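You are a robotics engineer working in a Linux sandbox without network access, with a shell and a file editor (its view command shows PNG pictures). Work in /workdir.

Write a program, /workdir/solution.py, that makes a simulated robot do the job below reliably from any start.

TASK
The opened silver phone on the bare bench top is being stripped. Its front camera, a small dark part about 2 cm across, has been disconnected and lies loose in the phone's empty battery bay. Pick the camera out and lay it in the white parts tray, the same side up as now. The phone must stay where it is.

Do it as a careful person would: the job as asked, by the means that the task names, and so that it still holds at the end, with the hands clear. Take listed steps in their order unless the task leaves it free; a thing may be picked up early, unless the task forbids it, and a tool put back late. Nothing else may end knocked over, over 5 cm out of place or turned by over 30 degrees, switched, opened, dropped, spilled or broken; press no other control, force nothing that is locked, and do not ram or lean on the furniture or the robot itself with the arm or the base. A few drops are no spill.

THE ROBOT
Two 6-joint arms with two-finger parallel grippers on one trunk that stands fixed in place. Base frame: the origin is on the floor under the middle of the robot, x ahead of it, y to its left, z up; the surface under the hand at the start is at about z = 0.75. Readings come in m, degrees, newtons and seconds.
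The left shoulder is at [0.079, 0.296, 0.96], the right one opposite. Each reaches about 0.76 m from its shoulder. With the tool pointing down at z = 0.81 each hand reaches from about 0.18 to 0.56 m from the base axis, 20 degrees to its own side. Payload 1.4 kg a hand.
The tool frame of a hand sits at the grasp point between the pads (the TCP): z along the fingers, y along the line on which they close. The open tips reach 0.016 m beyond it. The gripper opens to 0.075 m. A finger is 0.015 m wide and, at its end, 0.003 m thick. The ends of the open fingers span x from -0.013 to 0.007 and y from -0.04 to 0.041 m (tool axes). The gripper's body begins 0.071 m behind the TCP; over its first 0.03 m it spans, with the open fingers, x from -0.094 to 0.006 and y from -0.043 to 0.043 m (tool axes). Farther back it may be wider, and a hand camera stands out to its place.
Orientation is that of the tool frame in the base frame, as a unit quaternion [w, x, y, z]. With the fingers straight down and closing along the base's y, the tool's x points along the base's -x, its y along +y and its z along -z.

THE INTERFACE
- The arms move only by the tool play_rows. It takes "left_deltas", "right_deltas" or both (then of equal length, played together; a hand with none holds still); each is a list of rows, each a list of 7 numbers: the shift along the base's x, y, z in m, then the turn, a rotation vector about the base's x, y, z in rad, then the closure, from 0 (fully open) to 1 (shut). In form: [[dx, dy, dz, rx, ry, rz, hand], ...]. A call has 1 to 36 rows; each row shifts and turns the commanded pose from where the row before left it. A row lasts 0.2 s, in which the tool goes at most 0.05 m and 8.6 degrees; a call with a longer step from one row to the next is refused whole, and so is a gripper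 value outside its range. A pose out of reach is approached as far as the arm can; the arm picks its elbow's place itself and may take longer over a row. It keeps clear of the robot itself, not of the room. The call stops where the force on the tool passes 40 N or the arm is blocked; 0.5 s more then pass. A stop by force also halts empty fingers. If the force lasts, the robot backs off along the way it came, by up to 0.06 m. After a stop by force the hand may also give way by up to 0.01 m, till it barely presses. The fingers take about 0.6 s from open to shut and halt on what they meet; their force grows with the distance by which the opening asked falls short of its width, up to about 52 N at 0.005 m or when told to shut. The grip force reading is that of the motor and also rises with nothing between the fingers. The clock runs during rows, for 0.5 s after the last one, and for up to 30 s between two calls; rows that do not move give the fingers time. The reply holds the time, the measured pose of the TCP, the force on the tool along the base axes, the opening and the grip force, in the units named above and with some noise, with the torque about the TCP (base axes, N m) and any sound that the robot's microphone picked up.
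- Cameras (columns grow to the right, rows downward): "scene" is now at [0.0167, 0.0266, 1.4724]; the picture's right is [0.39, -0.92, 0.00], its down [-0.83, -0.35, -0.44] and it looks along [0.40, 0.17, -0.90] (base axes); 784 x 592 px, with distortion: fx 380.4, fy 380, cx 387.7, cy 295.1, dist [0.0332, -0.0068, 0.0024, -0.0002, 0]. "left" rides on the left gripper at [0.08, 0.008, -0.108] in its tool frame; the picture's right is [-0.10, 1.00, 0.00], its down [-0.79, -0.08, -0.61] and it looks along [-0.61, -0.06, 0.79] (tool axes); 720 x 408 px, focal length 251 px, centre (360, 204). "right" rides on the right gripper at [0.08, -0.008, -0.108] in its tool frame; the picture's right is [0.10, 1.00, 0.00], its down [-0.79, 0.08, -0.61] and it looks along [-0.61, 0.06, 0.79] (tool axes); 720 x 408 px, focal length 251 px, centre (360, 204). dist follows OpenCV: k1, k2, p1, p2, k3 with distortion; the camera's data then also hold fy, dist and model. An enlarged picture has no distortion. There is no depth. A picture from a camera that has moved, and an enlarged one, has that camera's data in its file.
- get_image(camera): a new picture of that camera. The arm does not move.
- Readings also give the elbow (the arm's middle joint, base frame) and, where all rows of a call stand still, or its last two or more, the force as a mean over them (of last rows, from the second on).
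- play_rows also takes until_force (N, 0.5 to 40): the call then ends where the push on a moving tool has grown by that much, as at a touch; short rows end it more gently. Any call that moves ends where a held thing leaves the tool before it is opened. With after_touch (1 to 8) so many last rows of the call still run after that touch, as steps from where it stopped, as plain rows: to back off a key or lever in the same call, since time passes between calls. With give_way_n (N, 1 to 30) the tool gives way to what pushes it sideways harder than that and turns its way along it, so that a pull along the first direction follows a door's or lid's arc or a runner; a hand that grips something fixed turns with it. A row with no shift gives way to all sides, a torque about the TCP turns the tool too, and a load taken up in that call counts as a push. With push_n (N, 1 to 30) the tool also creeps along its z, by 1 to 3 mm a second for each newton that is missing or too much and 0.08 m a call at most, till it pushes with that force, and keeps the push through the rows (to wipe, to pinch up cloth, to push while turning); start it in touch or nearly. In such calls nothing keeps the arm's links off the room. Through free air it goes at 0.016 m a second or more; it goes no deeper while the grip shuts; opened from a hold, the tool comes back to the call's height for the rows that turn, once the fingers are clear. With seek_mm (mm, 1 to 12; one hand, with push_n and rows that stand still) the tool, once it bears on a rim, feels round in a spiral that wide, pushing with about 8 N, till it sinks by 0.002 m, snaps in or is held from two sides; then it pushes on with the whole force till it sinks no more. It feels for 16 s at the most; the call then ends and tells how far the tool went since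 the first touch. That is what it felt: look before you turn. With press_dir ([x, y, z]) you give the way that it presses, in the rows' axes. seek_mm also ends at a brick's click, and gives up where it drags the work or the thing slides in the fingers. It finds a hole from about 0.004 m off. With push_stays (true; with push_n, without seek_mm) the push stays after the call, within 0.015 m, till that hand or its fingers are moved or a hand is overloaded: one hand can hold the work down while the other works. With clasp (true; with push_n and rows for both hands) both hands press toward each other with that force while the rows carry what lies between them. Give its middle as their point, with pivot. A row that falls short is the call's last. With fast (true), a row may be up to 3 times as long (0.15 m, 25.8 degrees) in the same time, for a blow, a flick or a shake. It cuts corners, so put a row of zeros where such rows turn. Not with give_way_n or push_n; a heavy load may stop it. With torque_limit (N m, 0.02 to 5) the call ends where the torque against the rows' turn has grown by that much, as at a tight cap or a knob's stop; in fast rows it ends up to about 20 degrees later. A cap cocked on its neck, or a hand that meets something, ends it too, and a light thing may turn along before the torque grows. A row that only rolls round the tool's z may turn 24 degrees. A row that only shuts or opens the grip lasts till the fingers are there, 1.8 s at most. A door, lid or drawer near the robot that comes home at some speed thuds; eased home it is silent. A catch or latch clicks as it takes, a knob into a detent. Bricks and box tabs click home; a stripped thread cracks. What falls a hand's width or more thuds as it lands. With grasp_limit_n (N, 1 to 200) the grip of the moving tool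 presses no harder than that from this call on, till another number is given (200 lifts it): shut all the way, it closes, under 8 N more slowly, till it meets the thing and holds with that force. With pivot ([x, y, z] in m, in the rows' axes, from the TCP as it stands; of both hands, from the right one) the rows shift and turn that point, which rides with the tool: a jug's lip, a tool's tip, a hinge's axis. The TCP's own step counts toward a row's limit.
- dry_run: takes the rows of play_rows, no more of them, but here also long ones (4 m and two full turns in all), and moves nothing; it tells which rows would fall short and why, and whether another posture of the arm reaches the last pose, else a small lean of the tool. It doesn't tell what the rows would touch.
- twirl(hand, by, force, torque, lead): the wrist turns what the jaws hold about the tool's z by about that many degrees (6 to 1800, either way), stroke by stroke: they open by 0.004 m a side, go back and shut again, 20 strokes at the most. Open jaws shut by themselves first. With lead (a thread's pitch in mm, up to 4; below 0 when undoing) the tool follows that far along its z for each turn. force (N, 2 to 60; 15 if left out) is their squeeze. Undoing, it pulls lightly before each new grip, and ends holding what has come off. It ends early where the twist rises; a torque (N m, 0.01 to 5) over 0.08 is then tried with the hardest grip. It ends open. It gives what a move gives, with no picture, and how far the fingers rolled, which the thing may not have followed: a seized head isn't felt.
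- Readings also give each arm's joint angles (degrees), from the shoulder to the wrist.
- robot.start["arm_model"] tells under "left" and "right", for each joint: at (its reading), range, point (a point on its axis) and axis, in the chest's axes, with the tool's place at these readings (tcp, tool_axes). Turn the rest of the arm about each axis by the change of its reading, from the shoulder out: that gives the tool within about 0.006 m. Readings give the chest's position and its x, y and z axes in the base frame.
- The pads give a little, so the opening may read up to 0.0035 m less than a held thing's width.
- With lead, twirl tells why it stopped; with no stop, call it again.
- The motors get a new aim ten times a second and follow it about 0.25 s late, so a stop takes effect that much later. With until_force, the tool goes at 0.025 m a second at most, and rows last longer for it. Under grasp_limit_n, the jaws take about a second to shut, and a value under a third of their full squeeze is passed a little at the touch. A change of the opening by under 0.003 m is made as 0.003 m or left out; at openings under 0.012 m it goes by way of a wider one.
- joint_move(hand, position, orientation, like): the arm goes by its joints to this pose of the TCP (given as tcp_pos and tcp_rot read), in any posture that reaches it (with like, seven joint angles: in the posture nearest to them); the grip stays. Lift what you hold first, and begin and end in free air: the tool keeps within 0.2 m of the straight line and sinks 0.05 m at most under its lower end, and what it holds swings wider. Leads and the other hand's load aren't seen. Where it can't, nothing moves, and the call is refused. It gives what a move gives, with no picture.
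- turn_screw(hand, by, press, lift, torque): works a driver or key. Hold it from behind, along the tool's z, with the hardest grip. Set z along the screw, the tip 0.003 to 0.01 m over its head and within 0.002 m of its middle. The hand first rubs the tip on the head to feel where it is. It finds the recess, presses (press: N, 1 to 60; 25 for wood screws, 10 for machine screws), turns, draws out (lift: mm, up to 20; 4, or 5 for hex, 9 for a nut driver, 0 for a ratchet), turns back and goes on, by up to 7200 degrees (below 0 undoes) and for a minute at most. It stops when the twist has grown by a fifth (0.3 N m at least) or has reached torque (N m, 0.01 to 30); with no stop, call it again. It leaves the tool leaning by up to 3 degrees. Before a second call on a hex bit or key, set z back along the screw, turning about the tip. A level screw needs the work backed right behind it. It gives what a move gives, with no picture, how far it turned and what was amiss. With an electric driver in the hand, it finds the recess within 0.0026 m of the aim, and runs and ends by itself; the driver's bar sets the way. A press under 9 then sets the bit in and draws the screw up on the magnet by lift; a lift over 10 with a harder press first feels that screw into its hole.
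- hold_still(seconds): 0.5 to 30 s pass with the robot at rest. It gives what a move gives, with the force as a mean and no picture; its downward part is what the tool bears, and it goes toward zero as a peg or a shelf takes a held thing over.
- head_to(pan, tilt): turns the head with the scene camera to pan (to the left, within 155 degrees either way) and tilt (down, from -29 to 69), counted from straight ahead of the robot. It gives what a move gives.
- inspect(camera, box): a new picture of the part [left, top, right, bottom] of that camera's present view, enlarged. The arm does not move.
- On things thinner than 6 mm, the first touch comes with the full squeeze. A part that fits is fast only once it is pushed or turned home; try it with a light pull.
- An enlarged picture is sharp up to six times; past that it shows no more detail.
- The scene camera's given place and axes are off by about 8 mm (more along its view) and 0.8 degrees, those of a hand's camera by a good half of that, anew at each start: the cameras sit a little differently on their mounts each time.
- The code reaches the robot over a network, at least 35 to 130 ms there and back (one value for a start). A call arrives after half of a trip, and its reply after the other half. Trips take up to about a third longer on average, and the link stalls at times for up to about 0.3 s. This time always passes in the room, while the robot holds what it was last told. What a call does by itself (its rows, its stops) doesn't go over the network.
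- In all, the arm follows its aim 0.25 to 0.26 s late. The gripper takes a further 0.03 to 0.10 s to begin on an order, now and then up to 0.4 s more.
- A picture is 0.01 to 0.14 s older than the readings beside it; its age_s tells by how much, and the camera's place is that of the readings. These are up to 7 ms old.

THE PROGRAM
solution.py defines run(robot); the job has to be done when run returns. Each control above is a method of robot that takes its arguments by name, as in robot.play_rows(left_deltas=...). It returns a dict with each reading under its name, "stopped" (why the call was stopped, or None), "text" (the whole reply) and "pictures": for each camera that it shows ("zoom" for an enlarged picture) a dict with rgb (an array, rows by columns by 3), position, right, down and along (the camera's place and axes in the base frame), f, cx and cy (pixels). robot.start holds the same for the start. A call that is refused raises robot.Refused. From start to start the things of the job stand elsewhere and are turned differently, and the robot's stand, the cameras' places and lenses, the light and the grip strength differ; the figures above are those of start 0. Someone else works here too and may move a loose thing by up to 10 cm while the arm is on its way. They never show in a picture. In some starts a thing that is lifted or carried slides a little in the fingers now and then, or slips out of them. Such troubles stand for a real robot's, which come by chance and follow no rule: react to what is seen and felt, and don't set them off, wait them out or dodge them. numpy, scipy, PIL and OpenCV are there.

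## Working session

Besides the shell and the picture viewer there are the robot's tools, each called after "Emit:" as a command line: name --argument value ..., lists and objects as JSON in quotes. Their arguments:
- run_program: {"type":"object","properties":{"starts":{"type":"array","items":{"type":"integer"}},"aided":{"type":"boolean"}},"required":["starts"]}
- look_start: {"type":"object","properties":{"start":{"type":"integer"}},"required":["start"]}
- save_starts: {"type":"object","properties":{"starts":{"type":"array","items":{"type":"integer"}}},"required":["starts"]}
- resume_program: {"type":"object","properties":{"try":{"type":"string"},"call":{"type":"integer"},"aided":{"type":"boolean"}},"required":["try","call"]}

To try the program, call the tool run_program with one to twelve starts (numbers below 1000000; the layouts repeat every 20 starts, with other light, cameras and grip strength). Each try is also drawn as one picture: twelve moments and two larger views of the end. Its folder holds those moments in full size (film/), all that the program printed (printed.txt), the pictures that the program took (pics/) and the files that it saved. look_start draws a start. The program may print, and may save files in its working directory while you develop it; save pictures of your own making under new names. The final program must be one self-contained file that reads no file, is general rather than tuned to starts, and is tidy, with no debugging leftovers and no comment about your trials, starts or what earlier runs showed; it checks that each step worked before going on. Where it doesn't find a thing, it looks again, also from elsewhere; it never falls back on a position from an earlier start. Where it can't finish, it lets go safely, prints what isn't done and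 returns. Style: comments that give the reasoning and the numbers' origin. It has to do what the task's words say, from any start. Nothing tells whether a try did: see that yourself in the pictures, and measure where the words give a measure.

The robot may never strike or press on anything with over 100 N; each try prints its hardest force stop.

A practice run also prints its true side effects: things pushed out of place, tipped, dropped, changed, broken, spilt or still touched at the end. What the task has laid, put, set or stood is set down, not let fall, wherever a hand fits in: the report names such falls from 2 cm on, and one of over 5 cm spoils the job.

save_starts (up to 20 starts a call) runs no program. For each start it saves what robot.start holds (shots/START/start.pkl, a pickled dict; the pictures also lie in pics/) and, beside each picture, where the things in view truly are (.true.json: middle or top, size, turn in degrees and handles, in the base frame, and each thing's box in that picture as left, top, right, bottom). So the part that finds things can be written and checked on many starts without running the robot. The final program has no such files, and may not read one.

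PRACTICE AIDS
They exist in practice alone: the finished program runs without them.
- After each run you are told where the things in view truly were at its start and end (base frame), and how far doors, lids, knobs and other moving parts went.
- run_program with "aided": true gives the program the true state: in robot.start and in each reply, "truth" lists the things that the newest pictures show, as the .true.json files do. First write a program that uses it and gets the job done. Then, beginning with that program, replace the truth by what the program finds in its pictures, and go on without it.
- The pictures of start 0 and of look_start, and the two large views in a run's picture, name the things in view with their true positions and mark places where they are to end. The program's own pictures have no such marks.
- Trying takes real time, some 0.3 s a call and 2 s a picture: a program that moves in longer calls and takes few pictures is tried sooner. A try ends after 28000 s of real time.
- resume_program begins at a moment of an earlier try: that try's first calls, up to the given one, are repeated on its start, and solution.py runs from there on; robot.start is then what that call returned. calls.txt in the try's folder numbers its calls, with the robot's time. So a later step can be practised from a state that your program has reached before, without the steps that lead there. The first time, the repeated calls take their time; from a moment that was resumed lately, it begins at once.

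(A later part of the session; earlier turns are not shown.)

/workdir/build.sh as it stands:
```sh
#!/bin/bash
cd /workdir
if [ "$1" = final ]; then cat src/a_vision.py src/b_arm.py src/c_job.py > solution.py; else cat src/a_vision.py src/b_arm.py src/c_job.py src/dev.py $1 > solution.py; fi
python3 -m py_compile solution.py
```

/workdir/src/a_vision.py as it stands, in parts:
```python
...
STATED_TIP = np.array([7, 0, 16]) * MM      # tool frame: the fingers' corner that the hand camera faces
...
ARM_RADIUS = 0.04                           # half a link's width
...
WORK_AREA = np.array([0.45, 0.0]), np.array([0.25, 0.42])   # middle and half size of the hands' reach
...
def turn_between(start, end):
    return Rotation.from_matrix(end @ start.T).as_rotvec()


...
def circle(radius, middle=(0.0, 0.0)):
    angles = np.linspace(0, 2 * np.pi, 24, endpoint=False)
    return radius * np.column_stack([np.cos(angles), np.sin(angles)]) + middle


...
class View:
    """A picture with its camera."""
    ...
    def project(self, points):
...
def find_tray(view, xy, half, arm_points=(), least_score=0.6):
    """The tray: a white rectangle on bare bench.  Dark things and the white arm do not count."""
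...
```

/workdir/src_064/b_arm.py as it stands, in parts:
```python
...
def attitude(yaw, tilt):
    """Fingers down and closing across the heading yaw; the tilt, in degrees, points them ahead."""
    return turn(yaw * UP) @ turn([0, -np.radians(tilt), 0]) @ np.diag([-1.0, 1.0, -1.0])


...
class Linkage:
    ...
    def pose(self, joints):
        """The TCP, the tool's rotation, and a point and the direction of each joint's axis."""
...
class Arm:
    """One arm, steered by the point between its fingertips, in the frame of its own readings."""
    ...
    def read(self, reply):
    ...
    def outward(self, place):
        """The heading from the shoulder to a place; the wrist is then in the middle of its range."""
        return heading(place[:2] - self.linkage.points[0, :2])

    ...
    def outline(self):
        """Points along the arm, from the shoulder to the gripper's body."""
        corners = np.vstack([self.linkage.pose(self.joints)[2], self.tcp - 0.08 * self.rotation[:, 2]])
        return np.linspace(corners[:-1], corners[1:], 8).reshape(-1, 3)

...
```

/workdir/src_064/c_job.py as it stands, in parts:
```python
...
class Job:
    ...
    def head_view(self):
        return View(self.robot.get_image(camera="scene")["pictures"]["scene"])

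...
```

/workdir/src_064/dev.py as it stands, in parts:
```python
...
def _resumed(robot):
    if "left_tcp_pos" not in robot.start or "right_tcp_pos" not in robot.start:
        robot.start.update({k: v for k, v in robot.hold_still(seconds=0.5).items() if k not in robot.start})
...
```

```bash
cd /workdir; cat src/a_vision.py
```

```text
"""Lift the loose front camera out of the opened phone and lay it in the white parts tray.

The head camera finds phone, tray and part to about 2 cm.  The arm's readings are off by up to
1 cm and 6 degrees, and the part's cube is only 9 mm wide, so the last approach is steered by
the hand camera, which shows the part and the fingertips together; the height comes from a light
touch.  The job is a loop of look, pick, carry and set down.  It ends when a look with both hands
drawn back shows the part lens up in the tray, so a lost part or a moved tray is one more round.
A part that has fallen on its lens is first turned over on the bare bench.

Lengths are in m, forces in N and angles in rad; tilts, and what a comment marks so, are in degrees.
"""
import re
from collections import namedtuple
from itertools import islice, product

import cv2
import numpy as np
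from scipy.spatial import KDTree
from scipy.spatial.transform import Rotation

MM = 0.001
UP = np.array([0.0, 0.0, 1.0])

# The things, measured in enlarged pictures.  Heights count from the bench top.
BENCH_Z = 0.75                      # given; a touch finds the exact height
PHONE_SIZE = (0.138, 0.067)
BAY_SIZE = (0.087, 0.039)
BAY_AT = (-4.5 * MM, 9.5 * MM)      # from the phone's middle, toward its top and its left
BAY_FLOOR = 1 * MM
BOARD_TOP = 5 * MM                  # the boards and modules around the bay
PHONE_DETAIL = 2.8 * MM             # mean height of the chips and screws that pictures are matched by
TRAY_SIZE = (0.140, 0.110)
TRAY_FLOOR = 3 * MM
TRAY_RIM = 14 * MM
TRAY_WALL = 3 * MM                  # its thickness

# The part in mm, lens up: a cube with the lens, on a black flex that bears the connector and has
# a wing with a boss.  The origin is under the lens, x points away from the connector, y to the left.
FLEX = [(3.0, 5.8), (4.5, 4.8), (5.0, 0.0), (4.8, -3.2), (1.6, -5.0), (0.0, -6.6), (-0.5, -9.9),
        (-3.0, -11.3), (-7.9, -11.3), (-10.1, -9.9), (-9.0, -6.9), (-9.4, -4.8), (-10.9, -4.5),
        (-11.8, -1.8), (-11.8, 3.2), (-10.0, 5.8), (-4.8, 5.0)]
CUBE_SIZE = (8.4, 9.4)
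CUBE_HEIGHT = 4.0
LENS_RADIUS = 2.6
CONNECTOR_AT = (-8.3, 0.4)
CONNECTOR_SIZE = (4.0, 8.6)
BOSS_AT = (-3.0, -7.9)

# Marks for a match, by whether the lens is up.  They lie between what the part itself scores in the
# head camera's picture (from 0.73 and 0.45 on) and what the phone's own fittings do (up to 0.56 and 0.34).
LEAST_SCORE = {True: 0.64, False: 0.38}
PART_WINDOW = 0.036                 # holds the part in any turn about its lens

# The hand, from the robot's description.
FULL_OPENING = 0.075
FINGER_WIDTH = 15 * MM
TIP_THICKNESS = 3 * MM
STATED_TIP = np.array([7, 0, 16]) * MM      # tool frame: the fingers' corner that the hand camera faces
TIP_SIGHT = np.array([-0.073, 0.0, 0.124])  # from the hand camera to that corner
TIP_PIXEL = (360, 155)                      # where it shows
HAND_PICTURE = (720, 408)
ARM_RADIUS = 0.04                           # half a link's width

# A grip: the fingers' heading and the tips' place (mm) on the part, the least and the most that the
# pads then stand apart, and a handicap.  The fingers reach ahead of their tips, so only heading 0
# takes the cube's two free sides.  A part that sits askew reads up to 2.5 mm wider.
Grip = namedtuple("Grip", "turn middle least_width width handicap")
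EDGE_WIDTH = 14.5 * MM              # the least for a grip on the flex's edges; the cube's diagonal is less
FLEX_WIDTH = 16.3 * MM              # what such a grip reads when it is square
WING_AHEAD = -np.pi / 2
GRIP_FORCE = 12                     # a quarter of the full squeeze; the part weighs about a gram
FINGER_GAP = 4 * MM                 # beside the part, on the way down and on letting go
# The cube grip's tips stand this far (mm) short of the lens, between the wing's edge, by which a
# finger can flick the part away, and the boss, on which it can jam.
CUBE_SETBACK = 0.8
GRIP_PLAY = (1.8 * MM, 2.8 * MM)    # most error: ahead, keeps clear of both; sideways, leaves 1 mm of the gap
TOUCH_SLIDE = 1.2 * MM              # the soft joints let the tips slide about this far ahead at a touch

# Tilts of the fingers.  From 6 degrees on, the same corner is lowest whatever the readings' error.
# More tilt gives more reach; at about 50 degrees the hand camera would meet the bench.
GRIP_TILTS = range(6, 31, 3)
RELEASE_TILTS = range(6, 40, 3)
TIPPING = 27                        # most that a held part is tipped up; its end then hangs 5 mm low

# Moving.
CARRY_HEIGHT = 0.035                # clears the tray's rim despite the readings' error, and no more
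SHADOWLESS_HEIGHT = 0.15            # the fingers' own shadows no longer join them in the picture
HOVER_HEIGHT = 0.04                 # clears the phone while only the head camera has placed it
LOW_HEIGHT = 0.022                  # from here on down, the tips creep
TRAY_MARGIN = 0.035                 # from the walls: the part reaches 14 mm, and places err by 2 cm
TRAIL = 7 * MM                      # how far the soft joints stay behind their aim
MOST_LEAD = 15 * MM                 # sideways; tips that trail more are stuck, and would drag what holds them
SLOW = 8 * MM                       # a row's length near things; in free air it is 20 mm
CREEP = 2 * MM                      # one step near a surface
STIFFNESS = 0.45 / MM               # push per lead of the aim, from the force readings at a touch
FRICTION = 1.5                      # the push that is usually read while the hand sinks freely
FIRM_PUSH = 8                       # surely a touch: over twice the most that friction reads as
PARK = np.array([0.26, 0.31, 0.93])     # the left hand's rest, short of the bench and out of the view

# Turning the part over; see Job.turn_over.
STEEP_TILT = 42
BACK_TILT = -28                     # at -40 degrees the gripper's body would meet the bench
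LOOSE_GRIP = 2
PIVOT_PUSH = 10                     # a loosely held part swings round at 5 to 7 N
MOST_DRAG = 14                      # once it has, the tips themselves rub on the bench and can jam
RUN_UP = 0.05                       # the slanting way down to the turning place
# Circles (how far ahead, radius) that must be bare bench: for the fingers, then for the gripper's
# body, which hangs low 0.13 m ahead of the tips when they lean back.
TURNING_ROOM = np.array([(-0.03, 0.03), (0, 0.04), (0.05, 0.045), (0.11, 0.055), (0.16, 0.055)])

# Looking.
WORK_AREA = np.array([0.45, 0.0]), np.array([0.25, 0.42])   # middle and half size of the hands' reach
HEAD_ANGLES = ((0, 58), (-20, 62), (20, 66))                # degrees; each shows that area
ROUNDS = 16                         # one does the job, one checks it; each fall can cost four more

Found = namedtuple("Found", "xy yaw score")
Box = namedtuple("Box", "xy yaw size")
Part = namedtuple("Part", "xy yaw lens_up")


# ---------------------------------------------------------------- geometry

def turn(vector):
    return Rotation.from_rotvec(vector).as_matrix()


def turn_between(start, end):
    return Rotation.from_matrix(end @ start.T).as_rotvec()


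def flat_turn(yaw):
    return turn(yaw * UP)[:2, :2]


def rectangle(size, middle=(0.0, 0.0)):
    return np.array([(1, 1), (1, -1), (-1, -1), (-1, 1)]) * np.array(size) / 2 + middle


def circle(radius, middle=(0.0, 0.0)):
    angles = np.linspace(0, 2 * np.pi, 24, endpoint=False)
    return radius * np.column_stack([np.cos(angles), np.sin(angles)]) + middle


def margin_inside(xy, box):
    """How far a point lies inside a box; negative outside."""
    local = flat_turn(box.yaw).T @ (xy - box.xy)
    return float(np.min(np.array(box.size) / 2 - np.abs(local)))


# ---------------------------------------------------------------- pictures

class View:
    """A picture with its camera."""

    def __init__(self, picture):
        self.picture = picture
        self.rgb = np.ascontiguousarray(picture["rgb"])
        self.size = np.array(self.rgb.shape[1::-1])
        self.position = np.array(picture["position"], float)
        self.axes = np.array([picture[name] for name in ("right", "down", "along")], float)
        self.focal = np.array([picture["f"], picture.get("fy") or picture["f"]])
        self.middle = np.array([picture["cx"], picture["cy"]])
        self.dist = picture.get("dist")

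    def turned(self, rotation, pivot):
        """The same picture, its camera turned about a point."""
        view = View(self.picture)
        view.position = pivot + rotation @ (self.position - pivot)
        view.axes = self.axes @ rotation.T
        return view

    def project(self, points):
        local = (points - self.position) @ self.axes.T
        depth = np.maximum(local[..., 2], 1e-3)
        x, y = local[..., 0] / depth, local[..., 1] / depth
        if self.dist is not None:
            k1, k2, p1, p2, k3 = self.dist
            r2 = np.minimum(x * x + y * y, 3.0)     # the polynomial only holds within the picture
            gain = 1 + r2 * (k1 + r2 * (k2 + r2 * k3))
            x, y = (x * gain + 2 * p1 * x * y + p2 * (r2 + 2 * x * x),
                    y * gain + p1 * (r2 + 2 * y * y) + 2 * p2 * x * y)
        return np.stack([x, y], -1) * self.focal + self.middle

    def rays(self, pixels):
        """Lines of sight; for pictures without distortion."""
        return self.axes[2] + (pixels - self.middle) / self.focal @ self.axes[:2]

    def slope(self, xy, z):
        """Parallax in a plan of height z: how far a point at xy seems shifted per unit it is higher."""
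        return (xy - self.position[:2]) / (self.position[2] - z)


def enlarge(robot, camera, size, pixel, zoom):
    """A new picture of the part around a pixel, kept inside the camera's view of this size."""
    half = np.array(size) / (2 * zoom)
    middle = np.clip(pixel, half, size - half)
    box = np.round(np.append(middle - half, middle + half)).astype(int).tolist()
    return View(robot.inspect(camera=camera, box=box)["pictures"]["zoom"])


class Plan:
    """A view redrawn as a map of a level plane: columns follow x, rows follow y."""

    def __init__(self, view, xy, z, half, step):
        counts = np.ceil(np.broadcast_to(half, 2) / step).astype(int)
        self.corner, self.step = xy - counts * step, step
        grid = np.stack(np.meshgrid(*(np.arange(2 * n + 1) for n in counts)), -1)
        places = self.place(grid)
        pixels = view.project(np.dstack([places, np.full(places.shape[:2], z)])) - 0.5
        self.seen = np.all((pixels >= 0) & (pixels <= view.size - 1), -1)
        # Where the picture is finer than the map, blur it first, so that it does not alias.
        scale = view.focal[0] * step / np.linalg.norm(np.append(xy, z) - view.position)
        source = cv2.GaussianBlur(view.rgb, (0, 0), max(0.35 * scale, 0.3))
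        self.rgb = cv2.remap(source, pixels.astype(np.float32), None, cv2.INTER_LINEAR,
                             borderMode=cv2.BORDER_REPLICATE)

    def place(self, pixels):
        return self.corner + np.asarray(pixels) * self.step


def paint(canvas, outline, step, value):
    """Fill an outline that is given about the canvas's middle."""
    pixels = outline / step + canvas.shape[0] // 2
    cv2.fillPoly(canvas, [np.round(pixels * 16).astype(np.int32)], value, cv2.LINE_AA, 4)


def best_fit(plan, scores_at, yaws):
    """The place and turn with the highest score; scores_at(yaw) gives a map of the plan's size."""
    best = Found(None, 0.0, -np.inf)
    for yaw in yaws:
        _, score, _, pixel = cv2.minMaxLoc(scores_at(yaw))
        if score > best.score:
            best = Found(plan.place(pixel), yaw, score)
    return best


def against_bench(plan):
    """Masks of what is less yellow than the beige bench, and of what is much darker.

    Both are ratios to the plan's median, which is bench, so exposure and colour cast drop out.
    The log of blue over red is higher by 0.12 on the tray and by 0.2 on the phone.
    """
    logs = np.log(cv2.GaussianBlur(plan.rgb.astype(np.float32), (0, 0), 1.0) + 5)
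    blueness, brightness = logs[..., 2] - logs[..., 0], logs.mean(-1)
    dark = brightness < np.percentile(brightness[plan.seen], 70) - 0.65
    bench_blueness = np.percentile(blueness[plan.seen & ~dark], 30)
    return blueness > bench_blueness + 0.065, dark


def find_box(plan, evidence, size, least_score):
    """The box with most evidence (-1 to 1) inside it and least in a 15 mm band around it, or None.

    A thing in full view scores about 0.85, and half of that with half of it hidden.
    """
    evidence = np.where(plan.seen, evidence, 0).astype(np.float32)
    outer_size = np.array(size) + 0.03
    width = int(np.hypot(*outer_size) / plan.step) | 1

    def scores_at(yaw):
        inner, outer = np.zeros((2, width, width), np.uint8)
        paint(inner, rectangle(size) @ flat_turn(yaw).T, plan.step, 255)
        paint(outer, rectangle(outer_size) @ flat_turn(yaw).T, plan.step, 255)
        band = cv2.subtract(outer, inner)
        kernel = (inner / inner.sum() - band / band.sum()) / 2
        return cv2.filter2D(evidence, -1, kernel.astype(np.float32), borderType=cv2.BORDER_CONSTANT)

    fit = best_fit(plan, scores_at, np.radians(np.arange(-90, 90, 3)))
    return Box(fit.xy, fit.yaw, size) if fit.score > least_score else None


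def find_phone(view, xy, half):
    """The phone: a grey rectangle on bare bench, part dark boards and part bright metal."""
    plan = Plan(view, xy, BENCH_Z + PHONE_DETAIL, half, 2 * MM)
    grey, dark = against_bench(plan)
    dark_share = cv2.blur(dark.astype(np.float32), (25, 25))
    mixed = (dark_share > 0.03) & (dark_share < 0.8)
    return find_box(plan, np.where(grey, mixed * 1.0, -1.0), PHONE_SIZE, 0.6)


def find_bay(view, phone):
    """The battery bay: of its two possible places in the phone, the brighter one."""
    bays = [Box(phone.xy + flat_turn(yaw) @ BAY_AT, yaw, BAY_SIZE) for yaw in (phone.yaw, phone.yaw + np.pi)]
    plan = Plan(view, phone.xy, BENCH_Z + BAY_FLOOR, PHONE_SIZE[0] / 2, 1 * MM)

    def brightness(bay):
        mask = np.zeros(plan.seen.shape, np.uint8)
        paint(mask, bay.xy - phone.xy + rectangle(BAY_SIZE) @ flat_turn(bay.yaw).T, plan.step, 255)
        return plan.rgb[mask > 0].mean()

    return max(bays, key=brightness)


def find_tray(view, xy, half, arm_points=(), least_score=0.6):
    """The tray: a white rectangle on bare bench.  Dark things and the white arm do not count."""
    z = BENCH_Z + TRAY_RIM / 2
    plan = Plan(view, xy, z, half, 2 * MM)
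    places = plan.place(np.stack(np.indices(plan.seen.shape)[::-1], -1))
    for point in arm_points:
        scale = (view.position[2] - z) / (view.position[2] - point[2])
        shadow = view.position + scale * (point - view.position)
        plan.seen &= np.linalg.norm(places - shadow[:2], axis=-1) > scale * ARM_RADIUS
    grey, dark = against_bench(plan)
    return find_box(plan, np.where(grey, 1.0, -1.0) * ~dark, TRAY_SIZE, least_score)


def find_clutter(view):
    """Points of all that is not bare bench and is bigger than the part."""
    plan = Plan(view, WORK_AREA[0], BENCH_Z, WORK_AREA[1] + 0.05, 4 * MM)
    grey, dark = against_bench(plan)
    clutter = cv2.morphologyEx((grey | dark | ~plan.seen).astype(np.uint8), cv2.MORPH_OPEN, np.ones((7, 7)))
    return KDTree(plan.place(np.argwhere(clutter)[:, ::-1]))


def part_points(points, yaw, lens_up):
    """Points of the part (mm) as offsets on the bench; lying on its lens, it shows mirrored."""
    return np.array(points) * (1, 1 if lens_up else -1) @ flat_turn(yaw).T * MM


def draw_part(layers, yaw, lens_up, slope, step):
    """How layers of the part (outline, height, shade) show in a plan of the floor that it lies on."""
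    canvas = np.zeros((int(PART_WINDOW / step) | 1,) * 2, np.uint8)
    for outline, height, shade in layers:
        paint(canvas, part_points(outline, yaw, lens_up) + height * MM * slope, step, shade)
    return canvas.astype(np.float32)


def face_scorer(plan, slope):
    """The mean of two normalised correlations with the drawn part: of all of it, which tells its turn,
    and of the cube's top, which changes little when it leans.  Both leave out the lens's glint."""
    shades = np.log(plan.rgb.mean(-1, dtype=np.float32) + 15)       # logs tame the metal's glare
    shades -= shades.mean()
    face = [(FLEX, 0.3, 0),
            (rectangle(CONNECTOR_SIZE, CONNECTOR_AT), 1.3, 180),
            (rectangle(np.array(CONNECTOR_SIZE) - 1.5, CONNECTOR_AT), 1.3, 0),
            (circle(1.1, BOSS_AT), 0.8, 160),
            *((rectangle(CUBE_SIZE), height, 130) for height in np.linspace(0.4, CUBE_HEIGHT, 6)),
            (rectangle(CUBE_SIZE), CUBE_HEIGHT, 210),
            (circle(LENS_RADIUS), CUBE_HEIGHT + 0.2, 0)]
    glint = circle(0.55 * LENS_RADIUS), CUBE_HEIGHT, 0

    def correlate(layers, yaw):
        mask = draw_part([(outline, height, 255) for outline, height, _ in layers] + [glint],
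                         yaw, True, slope, plan.step) > 127
        drawn = draw_part(face, yaw, True, slope, plan.step)
        drawn = mask * (drawn - drawn[mask].mean())
        weights = mask / np.float32(mask.sum())
        spread = cv2.filter2D(shades ** 2, -1, weights) - cv2.filter2D(shades, -1, weights) ** 2
        # The floor under the spread keeps faint stains on a blank surface from scoring.
        return cv2.filter2D(shades, -1, drawn) / np.sqrt(np.maximum(spread, 0.05) * mask.sum() * np.sum(drawn ** 2))

    top_scores = correlate([(circle(min(CUBE_SIZE) / 2 - 0.3), CUBE_HEIGHT, 255)], 0)
    return lambda yaw: (top_scores + correlate(face, yaw)) / 2


def back_scorer(plan, slope):
    """The part's back is plain, and the ground may be lighter or darker.  So the score is the share of
    its outline that has an edge along it, less the share of its inside that has any edge."""

    def edges(shades):
        """Their squared steepness (per mm), and the same split by twice their angle, which drops the sign."""
        shades = cv2.GaussianBlur(shades, (0, 0), 0.5 * MM / plan.step)
        x, y = (cv2.Sobel(shades, -1, *axis, scale=MM / plan.step / 8) for axis in ((1, 0), (0, 1)))
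        return np.array([x * x + y * y, x * x - y * y, 2 * x * y])

    seen = edges(np.log(plan.rgb.mean(-1, dtype=np.float32) + 30))
    seen /= seen[0] + 0.075 ** 2        # a step of 10 % in brightness counts half; grain makes less
    edge_width = cv2.getStructuringElement(cv2.MORPH_ELLIPSE, (int(3.6 * MM / plan.step) | 1,) * 2)

    def scores_at(yaw):
        shape = draw_part([(FLEX, CUBE_HEIGHT, 255)], yaw, False, slope, plan.step)
        drawn = edges(shape)
        inside = (cv2.erode(shape, edge_width) > 127).astype(np.float32)
        kernels = -inside / inside.sum(), *drawn[1:] / drawn[0].sum()
        return sum(cv2.filter2D(layer, -1, kernel) for layer, kernel in zip(seen, kernels))

    return scores_at


def match_part(view, lens_up, spot, radius, yaws, step):
    border = int(PART_WINDOW / step) // 2
    plan = Plan(view, spot[:2], spot[2], radius + border * step, step)
    slope = view.slope(spot[:2], spot[2])
    scores_at = (face_scorer if lens_up else back_scorer)(plan, slope)
    return best_fit(plan, lambda yaw: np.pad((scores_at(yaw) * plan.seen)[border:-border, border:-border], border),
                    yaws)


def fit_part(view, lens_up, spot, radius, yaw=0.0, swing=180):
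    """The best match within radius of a spot and swing degrees of yaw: first coarsely, then finely."""
    fit = match_part(view, lens_up, spot, radius, yaw + np.radians(np.arange(-swing, swing, 10)), 0.5 * MM)
    return match_part(view, lens_up, np.append(fit.xy, spot[2]), 3 * MM,
                      fit.yaw + np.radians(np.arange(-10, 11, 2)), 0.15 * MM)


def find_part(view, xy, radius):
    """The part in a head picture, lens up or else lens down; None if neither passes its mark."""
    for lens_up, least_score in LEAST_SCORE.items():
        fit = fit_part(view, lens_up, np.append(xy, BENCH_Z + BAY_FLOOR), radius)
        if fit.score > least_score:
            return Part(fit.xy, fit.yaw, lens_up)
    return None


def find_fingertips(view, tcp, rotation, opening):
    """The point midway between the fingertips in the tool frame, as the hand camera sees it.

    The camera sits some mm off its stated place; measuring tips and part from the same wrong
    place cancels that.  The fingers must stand before a light ground.  Their tips give the
    direction, and the known opening gives the distance.
    """
    grey = cv2.GaussianBlur(cv2.cvtColor(view.rgb, cv2.COLOR_RGB2GRAY), (0, 0), 1.0)
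    level = 0.6 * np.percentile(grey, 5) + 0.4 * np.percentile(grey, 60)
    patches = cv2.connectedComponents((grey < level).astype(np.uint8))[1]
    rows, columns = np.nonzero(patches)
    patch = patches[rows, columns]
    rays = view.rays(np.column_stack([columns, rows]) + 0.5) @ rotation
    # Angle in the tool's xz plane (it grows toward the tips), and sideways offset per distance.
    angle = np.arctan2(rays[:, 0], rays[:, 2])
    offset = rays[:, 1] / np.hypot(rays[:, 0], rays[:, 2])
    eye = (view.position - tcp) @ rotation
    stated = STATED_TIP - eye
    distance, stated_angle = np.hypot(stated[0], stated[2]), np.arctan2(stated[0], stated[2])
    tips = []
    for side in (-1, 1):
        near = ((np.abs(offset * distance - stated[1] - side * opening / 2) < 0.018)
                & (np.abs(angle - stated_angle) * distance < 0.018))
        if near.sum() < 100:
            return None
        near &= patch == np.bincount(patch[near]).argmax()      # the finger, not a shadow beside it
        end = np.sort(angle[near])[-3]
        last = near & (angle > end - 1 * MM / distance)
        if np.ptp(offset[last]) * distance > 2 * TIP_THICKNESS:
            return None
        tips.append((end, offset[last].mean()))
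    (end_a, offset_a), (end_b, offset_b) = tips
    measured = (opening + TIP_THICKNESS) / (offset_b - offset_a)
    if abs(end_a - end_b) * distance > 2 * MM or abs(measured - distance) > 0.03:     # 5 times its usual error
        return None
    end = (end_a + end_b) / 2
    return eye + measured * np.array([np.sin(end), (offset_a + offset_b) / 2, np.cos(end)])


def phone_features(view, xy, half):
    """SIFT features in a plan of the phone: their places and their descriptors."""
    plan = Plan(view, xy, BENCH_Z + PHONE_DETAIL, half, 0.3 * MM)
    points, descriptors = cv2.SIFT_create(contrastThreshold=0.03).detectAndCompute(
        cv2.cvtColor(plan.rgb, cv2.COLOR_RGB2GRAY), plan.seen.astype(np.uint8))
    return plan.place(np.reshape([point.pt for point in points], (-1, 2))), descriptors


def locate_camera(view, phone, features):
    """A hand camera's true turn (as a correction of the read one) and place, from the phone.

    features are the phone's as the head camera saw them; the result is in that camera's frame.
    """
    known, known_descriptors = features
    places, descriptors = phone_features(view, phone.xy, 0.11)
    if min(len(places), len(known)) < 20:
        return None
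    pairs = np.array([(best.queryIdx, best.trainIdx) for best, second
                      in cv2.BFMatcher().knnMatch(known_descriptors, descriptors, k=2)
                      if best.distance < 0.8 * second.distance])
    if len(pairs) < 20:
        return None
    known, places = known[pairs[:, 0]], places[pairs[:, 1]]
    _, agree = cv2.findHomography(known, places, cv2.RANSAC, 1.2 * MM)
    if agree is None or agree.sum() < 20:
        return None
    known, places = (np.insert(points[agree.ravel() > 0], 2, BENCH_Z + PHONE_DETAIL, axis=1)
                     for points in (known, places))
    if np.linalg.eigvalsh(np.cov(known[:, :2].T))[0] < 0.012 ** 2:      # a narrow strip leaves the tilt open
        return None
    _, vector, shift = cv2.solvePnP(
        known, (view.project(places) - view.middle) / view.focal, np.eye(3), None,
        cv2.Rodrigues(view.axes)[0], -view.axes @ view.position[:, None], True)
    axes = turn(vector.ravel())
    if np.linalg.norm(turn_between(view.axes, axes)) > np.radians(12):      # twice the stated error
        return None
    return axes.T @ view.axes, -axes.T @ shift.ravel()
```

View /workdir/runs/064_start126/film.png

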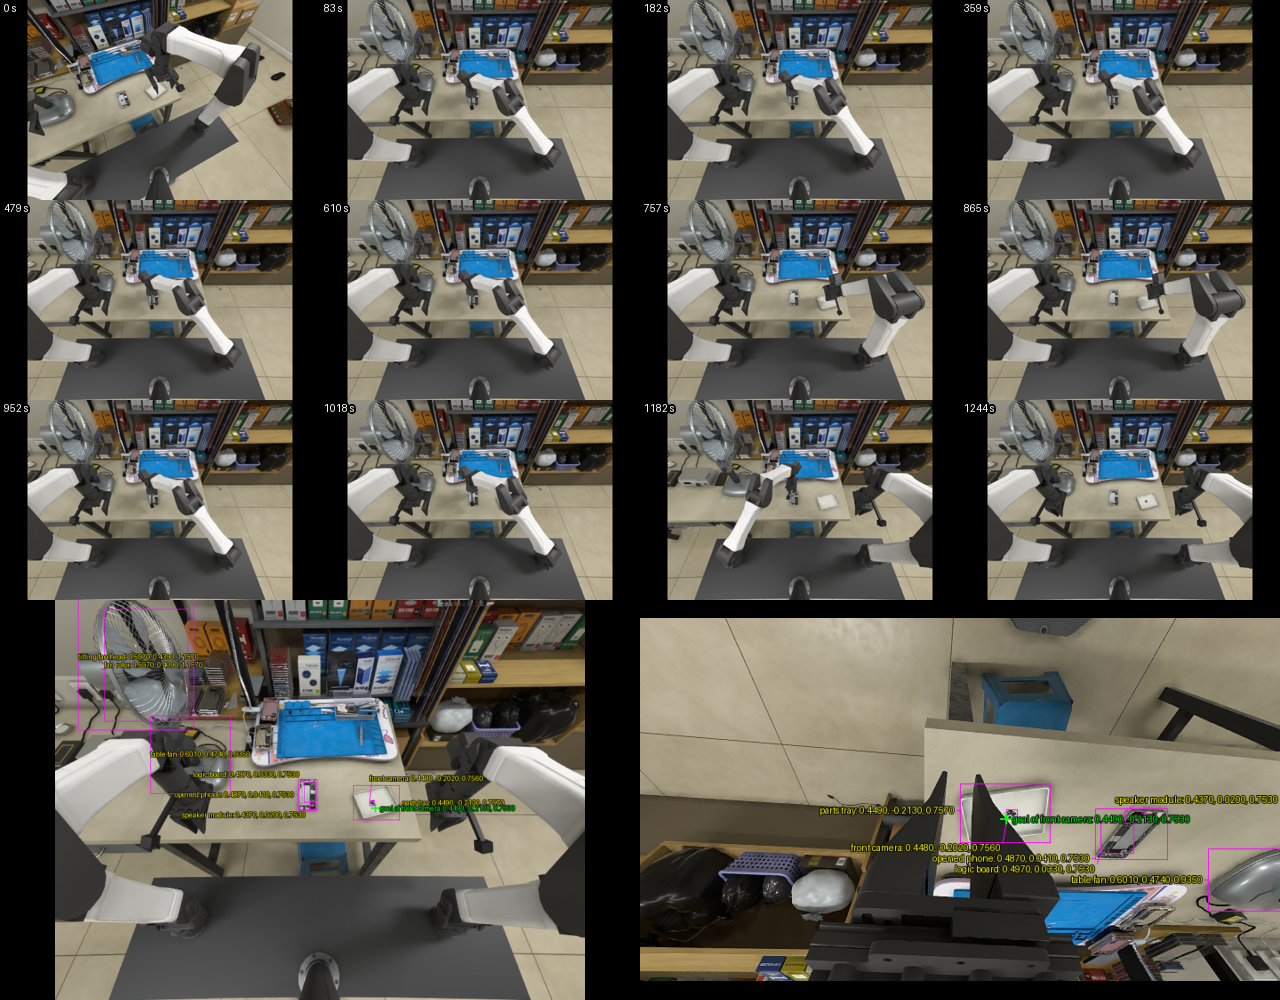

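```bash
cd /workdir; ls runs/064_start126 runs/064_start126/pics | head -80; cat runs/064_start126/printed.txt; grep -n -v play_rows runs/064_start126/calls.txt | cut -c1-150 | head -90
```

```text
runs/064_start126:
calls.txt
film
film.png
pics
printed.txt
solution.py

runs/064_start126/pics:
000_left.json
000_left.png
000_right.json
000_right.png
000_scene.json
000_scene.png
005_scene.json
005_scene.png
006_zoom.json
006_zoom.png
010_zoom.json
010_zoom.png
013_zoom.json
013_zoom.png
016_zoom.json
016_zoom.png
028_zoom.json
028_zoom.png
040_zoom.json
040_zoom.png
052_zoom.json
052_zoom.png
072_zoom.json
072_zoom.png
083_zoom.json
083_zoom.png
099_zoom.json
099_zoom.png
1006_zoom.json
1006_zoom.png
1017_zoom.json
1017_zoom.png
1027_scene.json
1027_scene.png
1029_scene.json
1029_scene.png
1031_scene.json
1031_scene.png
1068_scene.json
1068_scene.png
1069_zoom.json
1069_zoom.png
1070_zoom.json
1070_zoom.png
1073_zoom.json
1073_zoom.png
1075_zoom.json
1075_zoom.png
1082_zoom.json
1082_zoom.png
1094_zoom.json
1094_zoom.png
1103_zoom.json
1103_zoom.png
1115_zoom.json
1115_zoom.png
1126_zoom.json
1126_zoom.png
1141_zoom.json
1141_zoom.png
1154_zoom.json
1154_zoom.png
1169_zoom.json
1169_zoom.png
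116_scene.json
116_scene.png
1178_zoom.json
1178_zoom.png
117_zoom.json
117_zoom.png
118_zoom.json
Looking again: the fingers did not close on the part
Looking again: the tray cannot be seen or reached
Looking again: the tray cannot be seen or reached
Looking again: the tray cannot be seen or reached
Looking again: the tray cannot be seen or reached
Looking again: the tray cannot be seen or reached
Looking again: the tray cannot be seen or reached
Looking again: the tray cannot be seen or reached
Looking again: the tray cannot be seen or reached
Looking again: the part is not where it was
The front camera lies in the parts tray, lens up.
3:3 6.1 s head_to
4:4 6.2 s get_image
5:5 6.7 s inspect
8:8 13.9 s inspect
11:11 17.8 s inspect
13:13 19.2 s inspect
24:24 27.5 s inspect
34:34 34.9 s inspect
45:45 43.2 s inspect
62:62 56.1 s inspect
72:72 63.6 s inspect
86:86 74.2 s inspect
99:99 90.9 s head_to
100:100 91.0 s get_image
101:101 91.5 s inspect
102:102 91.7 s inspect
105:105 100.0 s inspect
107:107 101.5 s inspect
118:118 109.8 s inspect
128:128 117.3 s inspect
136:136 123.3 s inspect
150:150 134.0 s inspect
159:159 140.8 s inspect
170:170 149.0 s inspect
182:182 161.7 s get_image
184:184 162.9 s get_image
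186:186 164.1 s get_image
219:219 199.8 s head_to
220:220 199.8 s get_image
221:221 200.3 s inspect
222:222 200.5 s inspect
225:225 208.5 s inspect
227:227 209.9 s inspect
237:237 217.3 s inspect
249:249 226.3 s inspect
256:256 231.4 s inspect
269:269 241.2 s inspect
278:278 247.9 s inspect
292:292 258.5 s inspect
299:299 263.6 s inspect
312:312 273.4 s inspect
323:323 285.4 s get_image
325:325 286.6 s get_image
327:327 287.8 s get_image
361:361 322.9 s head_to
362:362 323.0 s get_image
363:363 323.6 s inspect
364:364 323.7 s inspect
367:367 331.9 s inspect
369:369 333.3 s inspect
378:378 340.2 s inspect
390:390 349.3 s inspect
399:399 356.0 s inspect
412:412 365.9 s inspect
419:419 371.3 s inspect
432:432 381.1 s inspect
441:441 387.8 s inspect
460:460 402.4 s inspect
470:470 414.1 s get_image
472:472 415.3 s get_image
474:474 416.5 s get_image
512:512 454.8 s head_to
513:513 454.9 s get_image
514:514 455.4 s inspect
515:515 455.6 s inspect
518:518 463.7 s inspect
520:520 464.9 s inspect
528:528 471.0 s inspect
539:539 479.2 s inspect
549:549 486.7 s inspect
561:561 495.9 s inspect
574:574 509.4 s get_image
576:576 510.6 s get_image
578:578 511.8 s get_image
615:615 549.2 s head_to
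616:616 549.3 s get_image
617:617 549.8 s inspect
618:618 550.0 s inspect
621:621 558.1 s inspect
623:623 559.5 s inspect
631:631 565.4 s inspect
643:643 574.4 s inspect
654:654 582.4 s inspect
668:668 593.1 s inspect
677:677 599.8 s inspect
689:689 608.8 s inspect
700:700 620.6 s get_image
702:702 621.9 s get_image
704:704 623.3 s get_image
742:742 662.0 s head_to
```

```bash
cd /workdir; cat pic_of.py; cat mont.py; ls runs/064_start126/pics | grep scene.png | sort -n | tr '\n' ' '
```

```text
import sys,re
from t25 import hands
run=sys.argv[1]; H=hands(run); n=-1; M={}
for l in open(f'runs/{run}/dev.txt'):
    m=re.search(r'#(\d+) inspect (left|right)',l)
    if m: n+=1; M[int(m[1])]=H[n]+'.png'
print(' '.join(M[min(M,key=lambda k:abs(k-int(a)))] for a in sys.argv[2:]))
import sys
from PIL import Image, ImageDraw
out=sys.argv[1]; cols=int(sys.argv[2]); fs=sys.argv[3:]
ims=[Image.open(f).convert('RGB') for f in fs]
w=max(i.width for i in ims); h=max(i.height for i in ims)
rows=(len(ims)+cols-1)//cols
W=Image.new('RGB',(w*cols,h*rows))
d=ImageDraw.Draw(W)
for k,i in enumerate(ims):
    W.paste(i,((k%cols)*w,(k//cols)*h)); d.text(((k%cols)*w+3,(k//cols)*h+3),fs[k][-40:],fill=(255,255,0))
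W.save(out)
000_scene.png 005_scene.png 116_scene.png 207_scene.png 209_scene.png 211_scene.png 248_scene.png 357_scene.png 359_scene.png 361_scene.png 398_scene.png 510_scene.png 512_scene.png 514_scene.png 554_scene.png 617_scene.png 619_scene.png 621_scene.png 660_scene.png 746_scene.png 748_scene.png 750_scene.png 790_scene.png 904_scene.png 906_scene.png 908_scene.png 945_scene.png 1027_scene.png 1029_scene.png 1031_scene.png 1068_scene.png 1202_scene.png 1204_scene.png 1206_scene.png 1238_scene.png 1325_scene.png 1424_scene.png 1426_scene.png 1456_scene.png 
```

```bash
cd /workdir; P=runs/064_start126/pics; python3 mont.py pics/m126.png 2 $P/116_scene.png $P/207_scene.png $P/209_scene.png $P/211_scene.png
```

```text
(no output)
```

View /workdir/pics/m126.png

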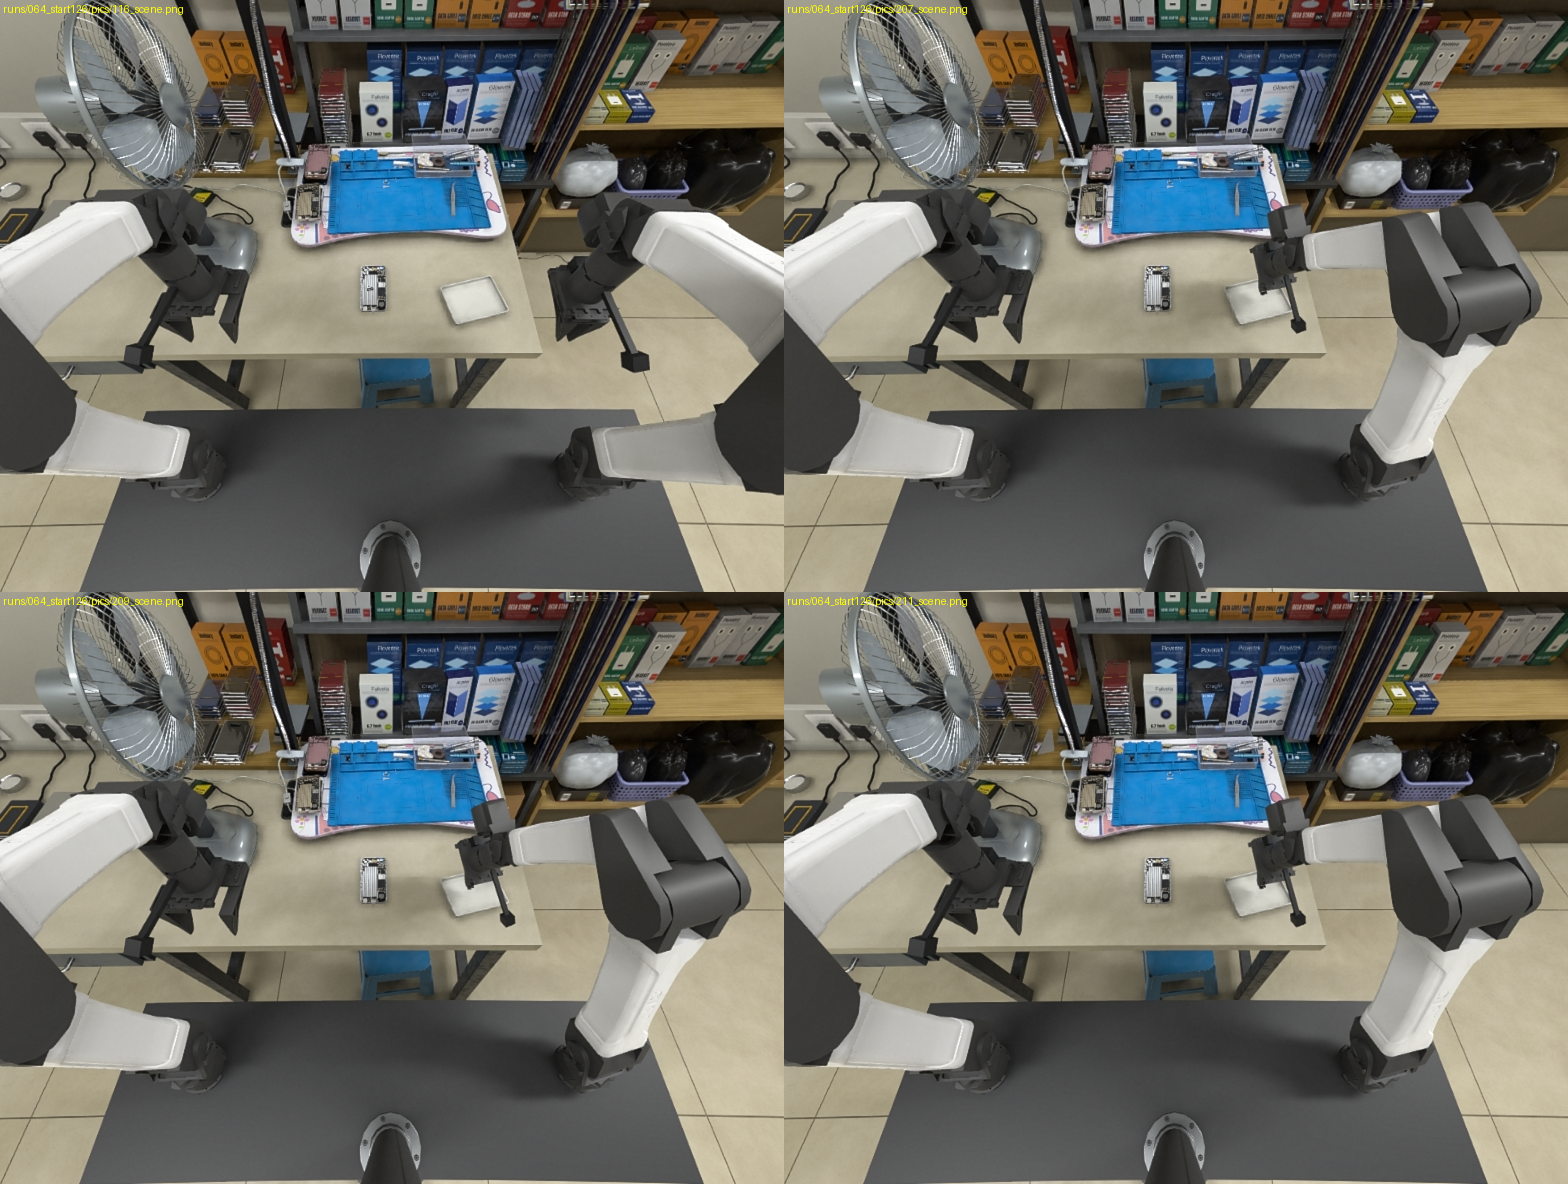

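```bash
cd /workdir; cat lib.py | head -60; cat > t35.py <<'EOF'
import json, numpy as np, sys
from PIL import Image
src=open('src/a_vision.py').read()+open('src/b_arm.py').read()
exec(src)
def V(p):
    j=json.load(open(p+'.json')); 
    j=j.get('camera',j) if isinstance(j.get('camera'),dict) else j
    j['rgb']=np.array(Image.open(p+'.png').convert('RGB')); return View(j)
P='runs/064_start126/pics/'
print(json.load(open(P+'207_scene.json')))
t=find_tray(V(P+'116_scene'),*WORK_AREA); print(t)
for n in (207,209,211,357,359,361,510,512,514):
    s=find_tray(V(P+'%d_scene'%n),t.xy,0.2,least_score=0.5); print(n,s and (np.round((s.xy-t.xy)*1e3),np.degrees(s.yaw)))
EOF
python3 t35.py
```

```text
import numpy as np, cv2, pickle, json
from scipy.spatial.transform import Rotation as Rot
def loadpic(base):
    j=json.load(open(base+'.json')); p={k:(np.array(v) if isinstance(v,list) else v) for k,v in j.items()}
    p['rgb']=cv2.imread(base+'.png')[:,:,::-1].copy(); return p
def project(p,X):
    d=np.asarray(X)-p['position']; z=d@p['along']; x=d@p['right']/z; y=d@p['down']/z
    if p.get('dist') is not None:
        k1,k2,p1,p2,k3=p['dist']; r2=x*x+y*y; s=1+k1*r2+k2*r2*r2+k3*r2**3
        x,y=x*s+2*p1*x*y+p2*(r2+2*x*x), y*s+p1*(r2+2*y*y)+2*p2*x*y
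    return np.stack([p['cx']+p['f']*x,p['cy']+p.get('fy',p['f'])*y],-1)
def rect(p,c,z,hx,hy,res):
    xs=c[0]+hx-np.arange(int(2*hx/res))*res; ys=c[1]+hy-np.arange(int(2*hy/res))*res
    X=np.stack(np.broadcast_arrays(xs[:,None],ys[None,:],z),-1)
    uv=project(p,X).astype(np.float32)-0.5
    return cv2.remap(p['rgb'],uv[...,0],uv[...,1],cv2.INTER_CUBIC)
def save(f,im): cv2.imwrite(f,im[:,:,::-1] if im.ndim==3 else im)
{'position': [0.0284, 0.0, 1.483], 'right': [0.0, -1.0, 0.0], 'down': [-0.848, 0.0, -0.53], 'along': [0.53, 0.0, -0.848], 'f': 337.3, 'cx': 387.7, 'cy': 295.1, 'fy': 336.9, 'dist': [0.0332, -0.0068, 0.0024, -0.0002, 0], 'model': 'radial', 'age_s': 0.029}
Box(xy=array([ 0.472, -0.218]), yaw=np.float64(-1.3089969389957472), size=(0.14, 0.11))
207 (array([-4.,  2.]), np.float64(-75.0))
209 (array([-4.,  2.]), np.float64(-75.0))
211 (array([-4.,  2.]), np.float64(-75.0))
357 (array([-4.,  2.]), np.float64(-75.0))
359 (array([-4.,  2.]), np.float64(-75.0))
361 (array([-4.,  2.]), np.float64(-75.0))
510 (array([-4.,  2.]), np.float64(-75.0))
512 (array([-4.,  2.]), np.float64(-75.0))
514 (array([-4.,  2.]), np.float64(-75.0))
```

```bash
cd /workdir; ls shots | tr '\n' ' '; sed -n 178,192p runs/064_start126/calls.txt | cut -c1-400; cat >> t35.py <<'EOF'
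import pickle, glob
st=pickle.load(open('shots/6/start.pkl','rb'))
class R: start=st
def ik(L,tcp,rotation):
    joints=L.joints
    for _ in range(80):
        at,turned,points,axes=L.pose(joints)
        e=np.append(tcp-at,turn_between(turned,rotation))
        if np.abs(e).max()<1e-4: return joints
        J=np.hstack([np.cross(axes,at-points),axes]); s=np.linalg.solve(J@J.T+1e-6*np.eye(6),J@e)
        joints=np.clip(joints+s*min(1,0.4/np.abs(s).max()),*L.limits.T)
arm=Arm(R,'right')
for off in [(0,0,0),(-.02,0,0),(-.02,.01,0),(0.0,0.01,0),(0,-.01,0),(-.01,-.01,-.01)]:
  for tilt in (6,15):
    tip=np.append(t.xy,0.788)+off; rot=attitude(arm.outward(tip),tilt)
    arm.tcp=tip-rot@STATED_TIP; arm.rotation=rot; arm.joints=ik(arm.linkage,arm.tcp,rot)
    s=find_tray(V(P+'207_scene'),t.xy,0.2,arm.outline(),least_score=0.5); print(off,tilt,s and (np.round((s.xy-t.xy)*1e3),np.degrees(s.yaw)))
EOF
python3 t35.py | tail -12
```

```text
0 1 10 11 12 13 14 15 16 17 18 19 2 3 4 5 6 7 8 9 178 156.3 s play_rows
179 157.1 s play_rows
180 158.2 s play_rows
181 161.6 s play_rows
182 161.7 s get_image
183 162.8 s play_rows
184 162.9 s get_image
185 164.1 s play_rows
186 164.1 s get_image
187 165.1 s play_rows
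188 165.9 s play_rows
189 166.7 s play_rows
190 170.0 s play_rows
191 171.1 s play_rows
192 172.0 s play_rows
(0, 0, 0) 6 (array([-4.,  2.]), np.float64(-75.0))
(0, 0, 0) 15 (array([-4.,  2.]), np.float64(-75.0))
(-0.02, 0, 0) 6 (array([-4.,  2.]), np.float64(-75.0))
(-0.02, 0, 0) 15 (array([-4.,  2.]), np.float64(-75.0))
(-0.02, 0.01, 0) 6 (array([-4.,  2.]), np.float64(-75.0))
(-0.02, 0.01, 0) 15 (array([-4.,  2.]), np.float64(-75.0))
(0.0, 0.01, 0) 6 (array([-4.,  2.]), np.float64(-75.0))
(0.0, 0.01, 0) 15 (array([-4.,  2.]), np.float64(-75.0))
(0, -0.01, 0) 6 (array([-4.,  2.]), np.float64(-75.0))
(0, -0.01, 0) 15 (array([-4.,  2.]), np.float64(-75.0))
(-0.01, -0.01, -0.01) 6 (array([-4.,  2.]), np.float64(-75.0))
(-0.01, -0.01, -0.01) 15 (array([-4.,  2.]), np.float64(-75.0))
```

```bash
cd /workdir; cat > src/exp15.py <<'EOF'

def run(robot):
    _resumed(robot)
    job = Job(robot)
    arm = job.arms[1]
    view = job.head_view()
    _pk.dump(dict(start={k: v for k, v in robot.start.items() if k != "pictures"}, pic=view.picture), open("state.pkl", "wb"))
    for xy in ([0.472, -0.218], [0.468, -0.216], [0.46, -0.21]):
        print(xy, find_tray(view, np.array(xy), 0.2, arm.outline(), least_score=0.5), find_tray(view, np.array(xy), 0.2, least_score=0.5))
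    print(arm.tip, np.degrees(arm.joints))
EOF
./build.sh src/exp15.py
```

```text
(no output)
```

Emit:
resume_program --try "064_start126" --call 181 --aided true

```text
start 126: the program ran to its end; ended at 162 s after 1 calls; force stops 0; side effects: front camera is still touched; picture: runs/065_start126/film.png
truly, at the start (base frame, m): front camera middle [0.476, 0.049, 0.753], turned -90.0 degrees; white parts tray top [0.447, -0.21, 0.753], turned -165.0 degrees; opened phone middle [0.48, 0.04, 0.753], turned -90.0 degrees; fan dial middle [0.566, 0.481, 0.951], turned to 0.0 degrees (shut 0.0, open 120.0); table fan middle [0.601, 0.473, 0.935], turned -90.0 degrees; parts tray middle [0.447, -0.21, 0.757], turned -165.0 degrees; tilting fan head middle [0.597, 0.438, 1.157], turned to -0.0 degrees (shut 0.0, open 30.0); fan rotor middle [0.597, 0.408, 1.156], turned to -0.1 degrees (shut 0.0, open 360.0); speaker module middle [0.43, 0.02, 0.753], turned -90.0 degrees; warming plate switch middle [0.595, 0.725, 0.782], turned to -12.0 degrees (shut -12.0, open 12.0); mobile phone middle [0.67, 0.642, 0.754], turned -88.0 degrees; logic board middle [0.49, 0.032, 0.753], turned -90.0 degrees; warming plate dial middle [0.588, 0.78, 0.78], turned to 0.0 degrees (shut 0.0, open 120.0); rear camera middle [0.541, 0.02, 0.753], turned -90.0 degrees; speaker module middle [0.699, 0.206, 0.8], turned -85.0 degrees
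truly, at the end (base frame, m): front camera middle [0.45, -0.217, 0.791], turned -80.0 degrees; white parts tray top [0.447, -0.21, 0.753], turned -165.0 degrees; opened phone middle [0.486, 0.04, 0.753], turned -89.0 degrees; parts tray middle [0.447, -0.21, 0.757], turned -165.0 degrees; speaker module middle [0.436, 0.02, 0.753], turned -89.0 degrees; logic board middle [0.496, 0.032, 0.753], turned -89.0 degrees; rear camera middle [0.547, 0.021, 0.753], turned -89.0 degrees; curved tweezers middle [0.768, -0.189, 0.787], turned -5.0 degrees; tweezer arm middle [0.759, -0.186, 0.792], turned to 3.2 degrees (shut 0.0, open 3.0); right folding leg middle [0.818, -0.137, 0.76], turned to 0.1 degrees (shut 0.0, open 102.0); table fan middle [0.601, 0.474, 0.935], turned -90.0 degrees; repair mat middle [0.8, -0.05, 0.786], turned -88.0 degrees; fan rotor middle [0.597, 0.409, 1.157], turned to -0.0 degrees (shut 0.0, open 360.0); tilting fan head middle [0.597, 0.439, 1.157], turned to 0.6 degrees (shut 0.0, open 30.0); lap desk middle [0.817, -0.022, 0.766], turned -90.0 degrees; flat screwdriver middle [0.873, -0.146, 0.799], turned 177.0 degrees
truly, parts that move: fan dial turns from 0 (shut) to 120 (open) degrees: 0 at the start, 0 to 0 on the way, 0 at the end; tilting fan head turns from 0 (shut) to 30 (open) degrees: -0 at the start, -0 to 0.6 on the way, 0.6 at the end; fan rotor turns from 0 (shut) to 360 (open) degrees: -0.1 at the start, -0.1 to -0 on the way, -0 at the end; warming plate switch turns from -12 (shut) to 12 (open) degrees: -12 at the start, -12 to -12 on the way, -12 at the end; warming plate dial turns from 0 (shut) to 120 (open) degrees: 0 at the start, 0 to 0 on the way, 0 at the end; tweezer arm turns from 0 (shut) to 3 (open) degrees: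 3.2 at the start, 3.2 to 3.2 on the way, 3.2 at the end; cross screwdriver swivel turns from 0 (shut) to 360 (open) degrees: -1.6 at the start, -1.6 to -1.6 on the way, -1.6 at the end; right folding leg turns from 0 (shut) to 102 (open) degrees: 0.1 at the start, 0.1 to 0.1 on the way, 0.1 at the end
[0.472, -0.218] Box(xy=array([ 0.464, -0.194]), yaw=np.float64(0.47123889803846897), size=(0.14, 0.11)) Box(xy=array([ 0.468, -0.216]), yaw=np.float64(-1.3089969389957472), size=(0.14, 0.11))
[0.468, -0.216] Box(xy=array([ 0.464, -0.194]), yaw=np.float64(0.47123889803846897), size=(0.14, 0.11)) Box(xy=array([ 0.468, -0.216]), yaw=np.float64(-1.3089969389957472), size=(0.14, 0.11))
[0.46, -0.21] Box(xy=array([ 0.464, -0.194]), yaw=np.float64(0.47123889803846897), size=(0.14, 0.11)) Box(xy=array([ 0.468, -0.216]), yaw=np.float64(-1.3089969389957472), size=(0.14, 0.11))
[ 0.45103334 -0.21506109  0.78746075] [ 12.6  25.7 117.   10.7  91.2   1.3]
```

```bash
cd /workdir; cat > t36.py <<'EOF'
import pickle, numpy as np
src=open('src/a_vision.py').read()+open('src/b_arm.py').read()
exec(src)
d=pickle.load(open('runs/065_start126/state.pkl','rb'))
class R: start=d['start']
arm=Arm(R,'right'); view=View(d['pic'])
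print(arm.linkage.pose(arm.joints)[2].round(3), arm.tcp, d['start']['right_joint angles'], d['start']['right_elbow'])
im=view.rgb.copy()
for p in arm.outline():
    uv=view.project(p); r=ARM_RADIUS*view.focal[0]/((p-view.position)@view.axes[2])
    cv2.circle(im,tuple(np.round(uv).astype(int)),int(r),(255,0,0),1)
cv2.imwrite('pics/o.png',cv2.resize(im[150:520,380:784,::-1],None,fx=2.5,fy=2.5))
EOF
python3 t36.py
```

```text
[[ 0.06  -0.3    0.919]
 [ 0.079 -0.296  0.96 ]
 [ 0.191 -0.271  1.198]
 [ 0.383 -0.228  1.039]
 [ 0.449 -0.213  0.991]
 [ 0.431 -0.218  0.942]] [ 0.4501 -0.2151  0.8049] [12.6, 25.7, 0.0, 117.0, 10.7, 91.2, 1.3] [0.1911, -0.2709, 1.1981]
```

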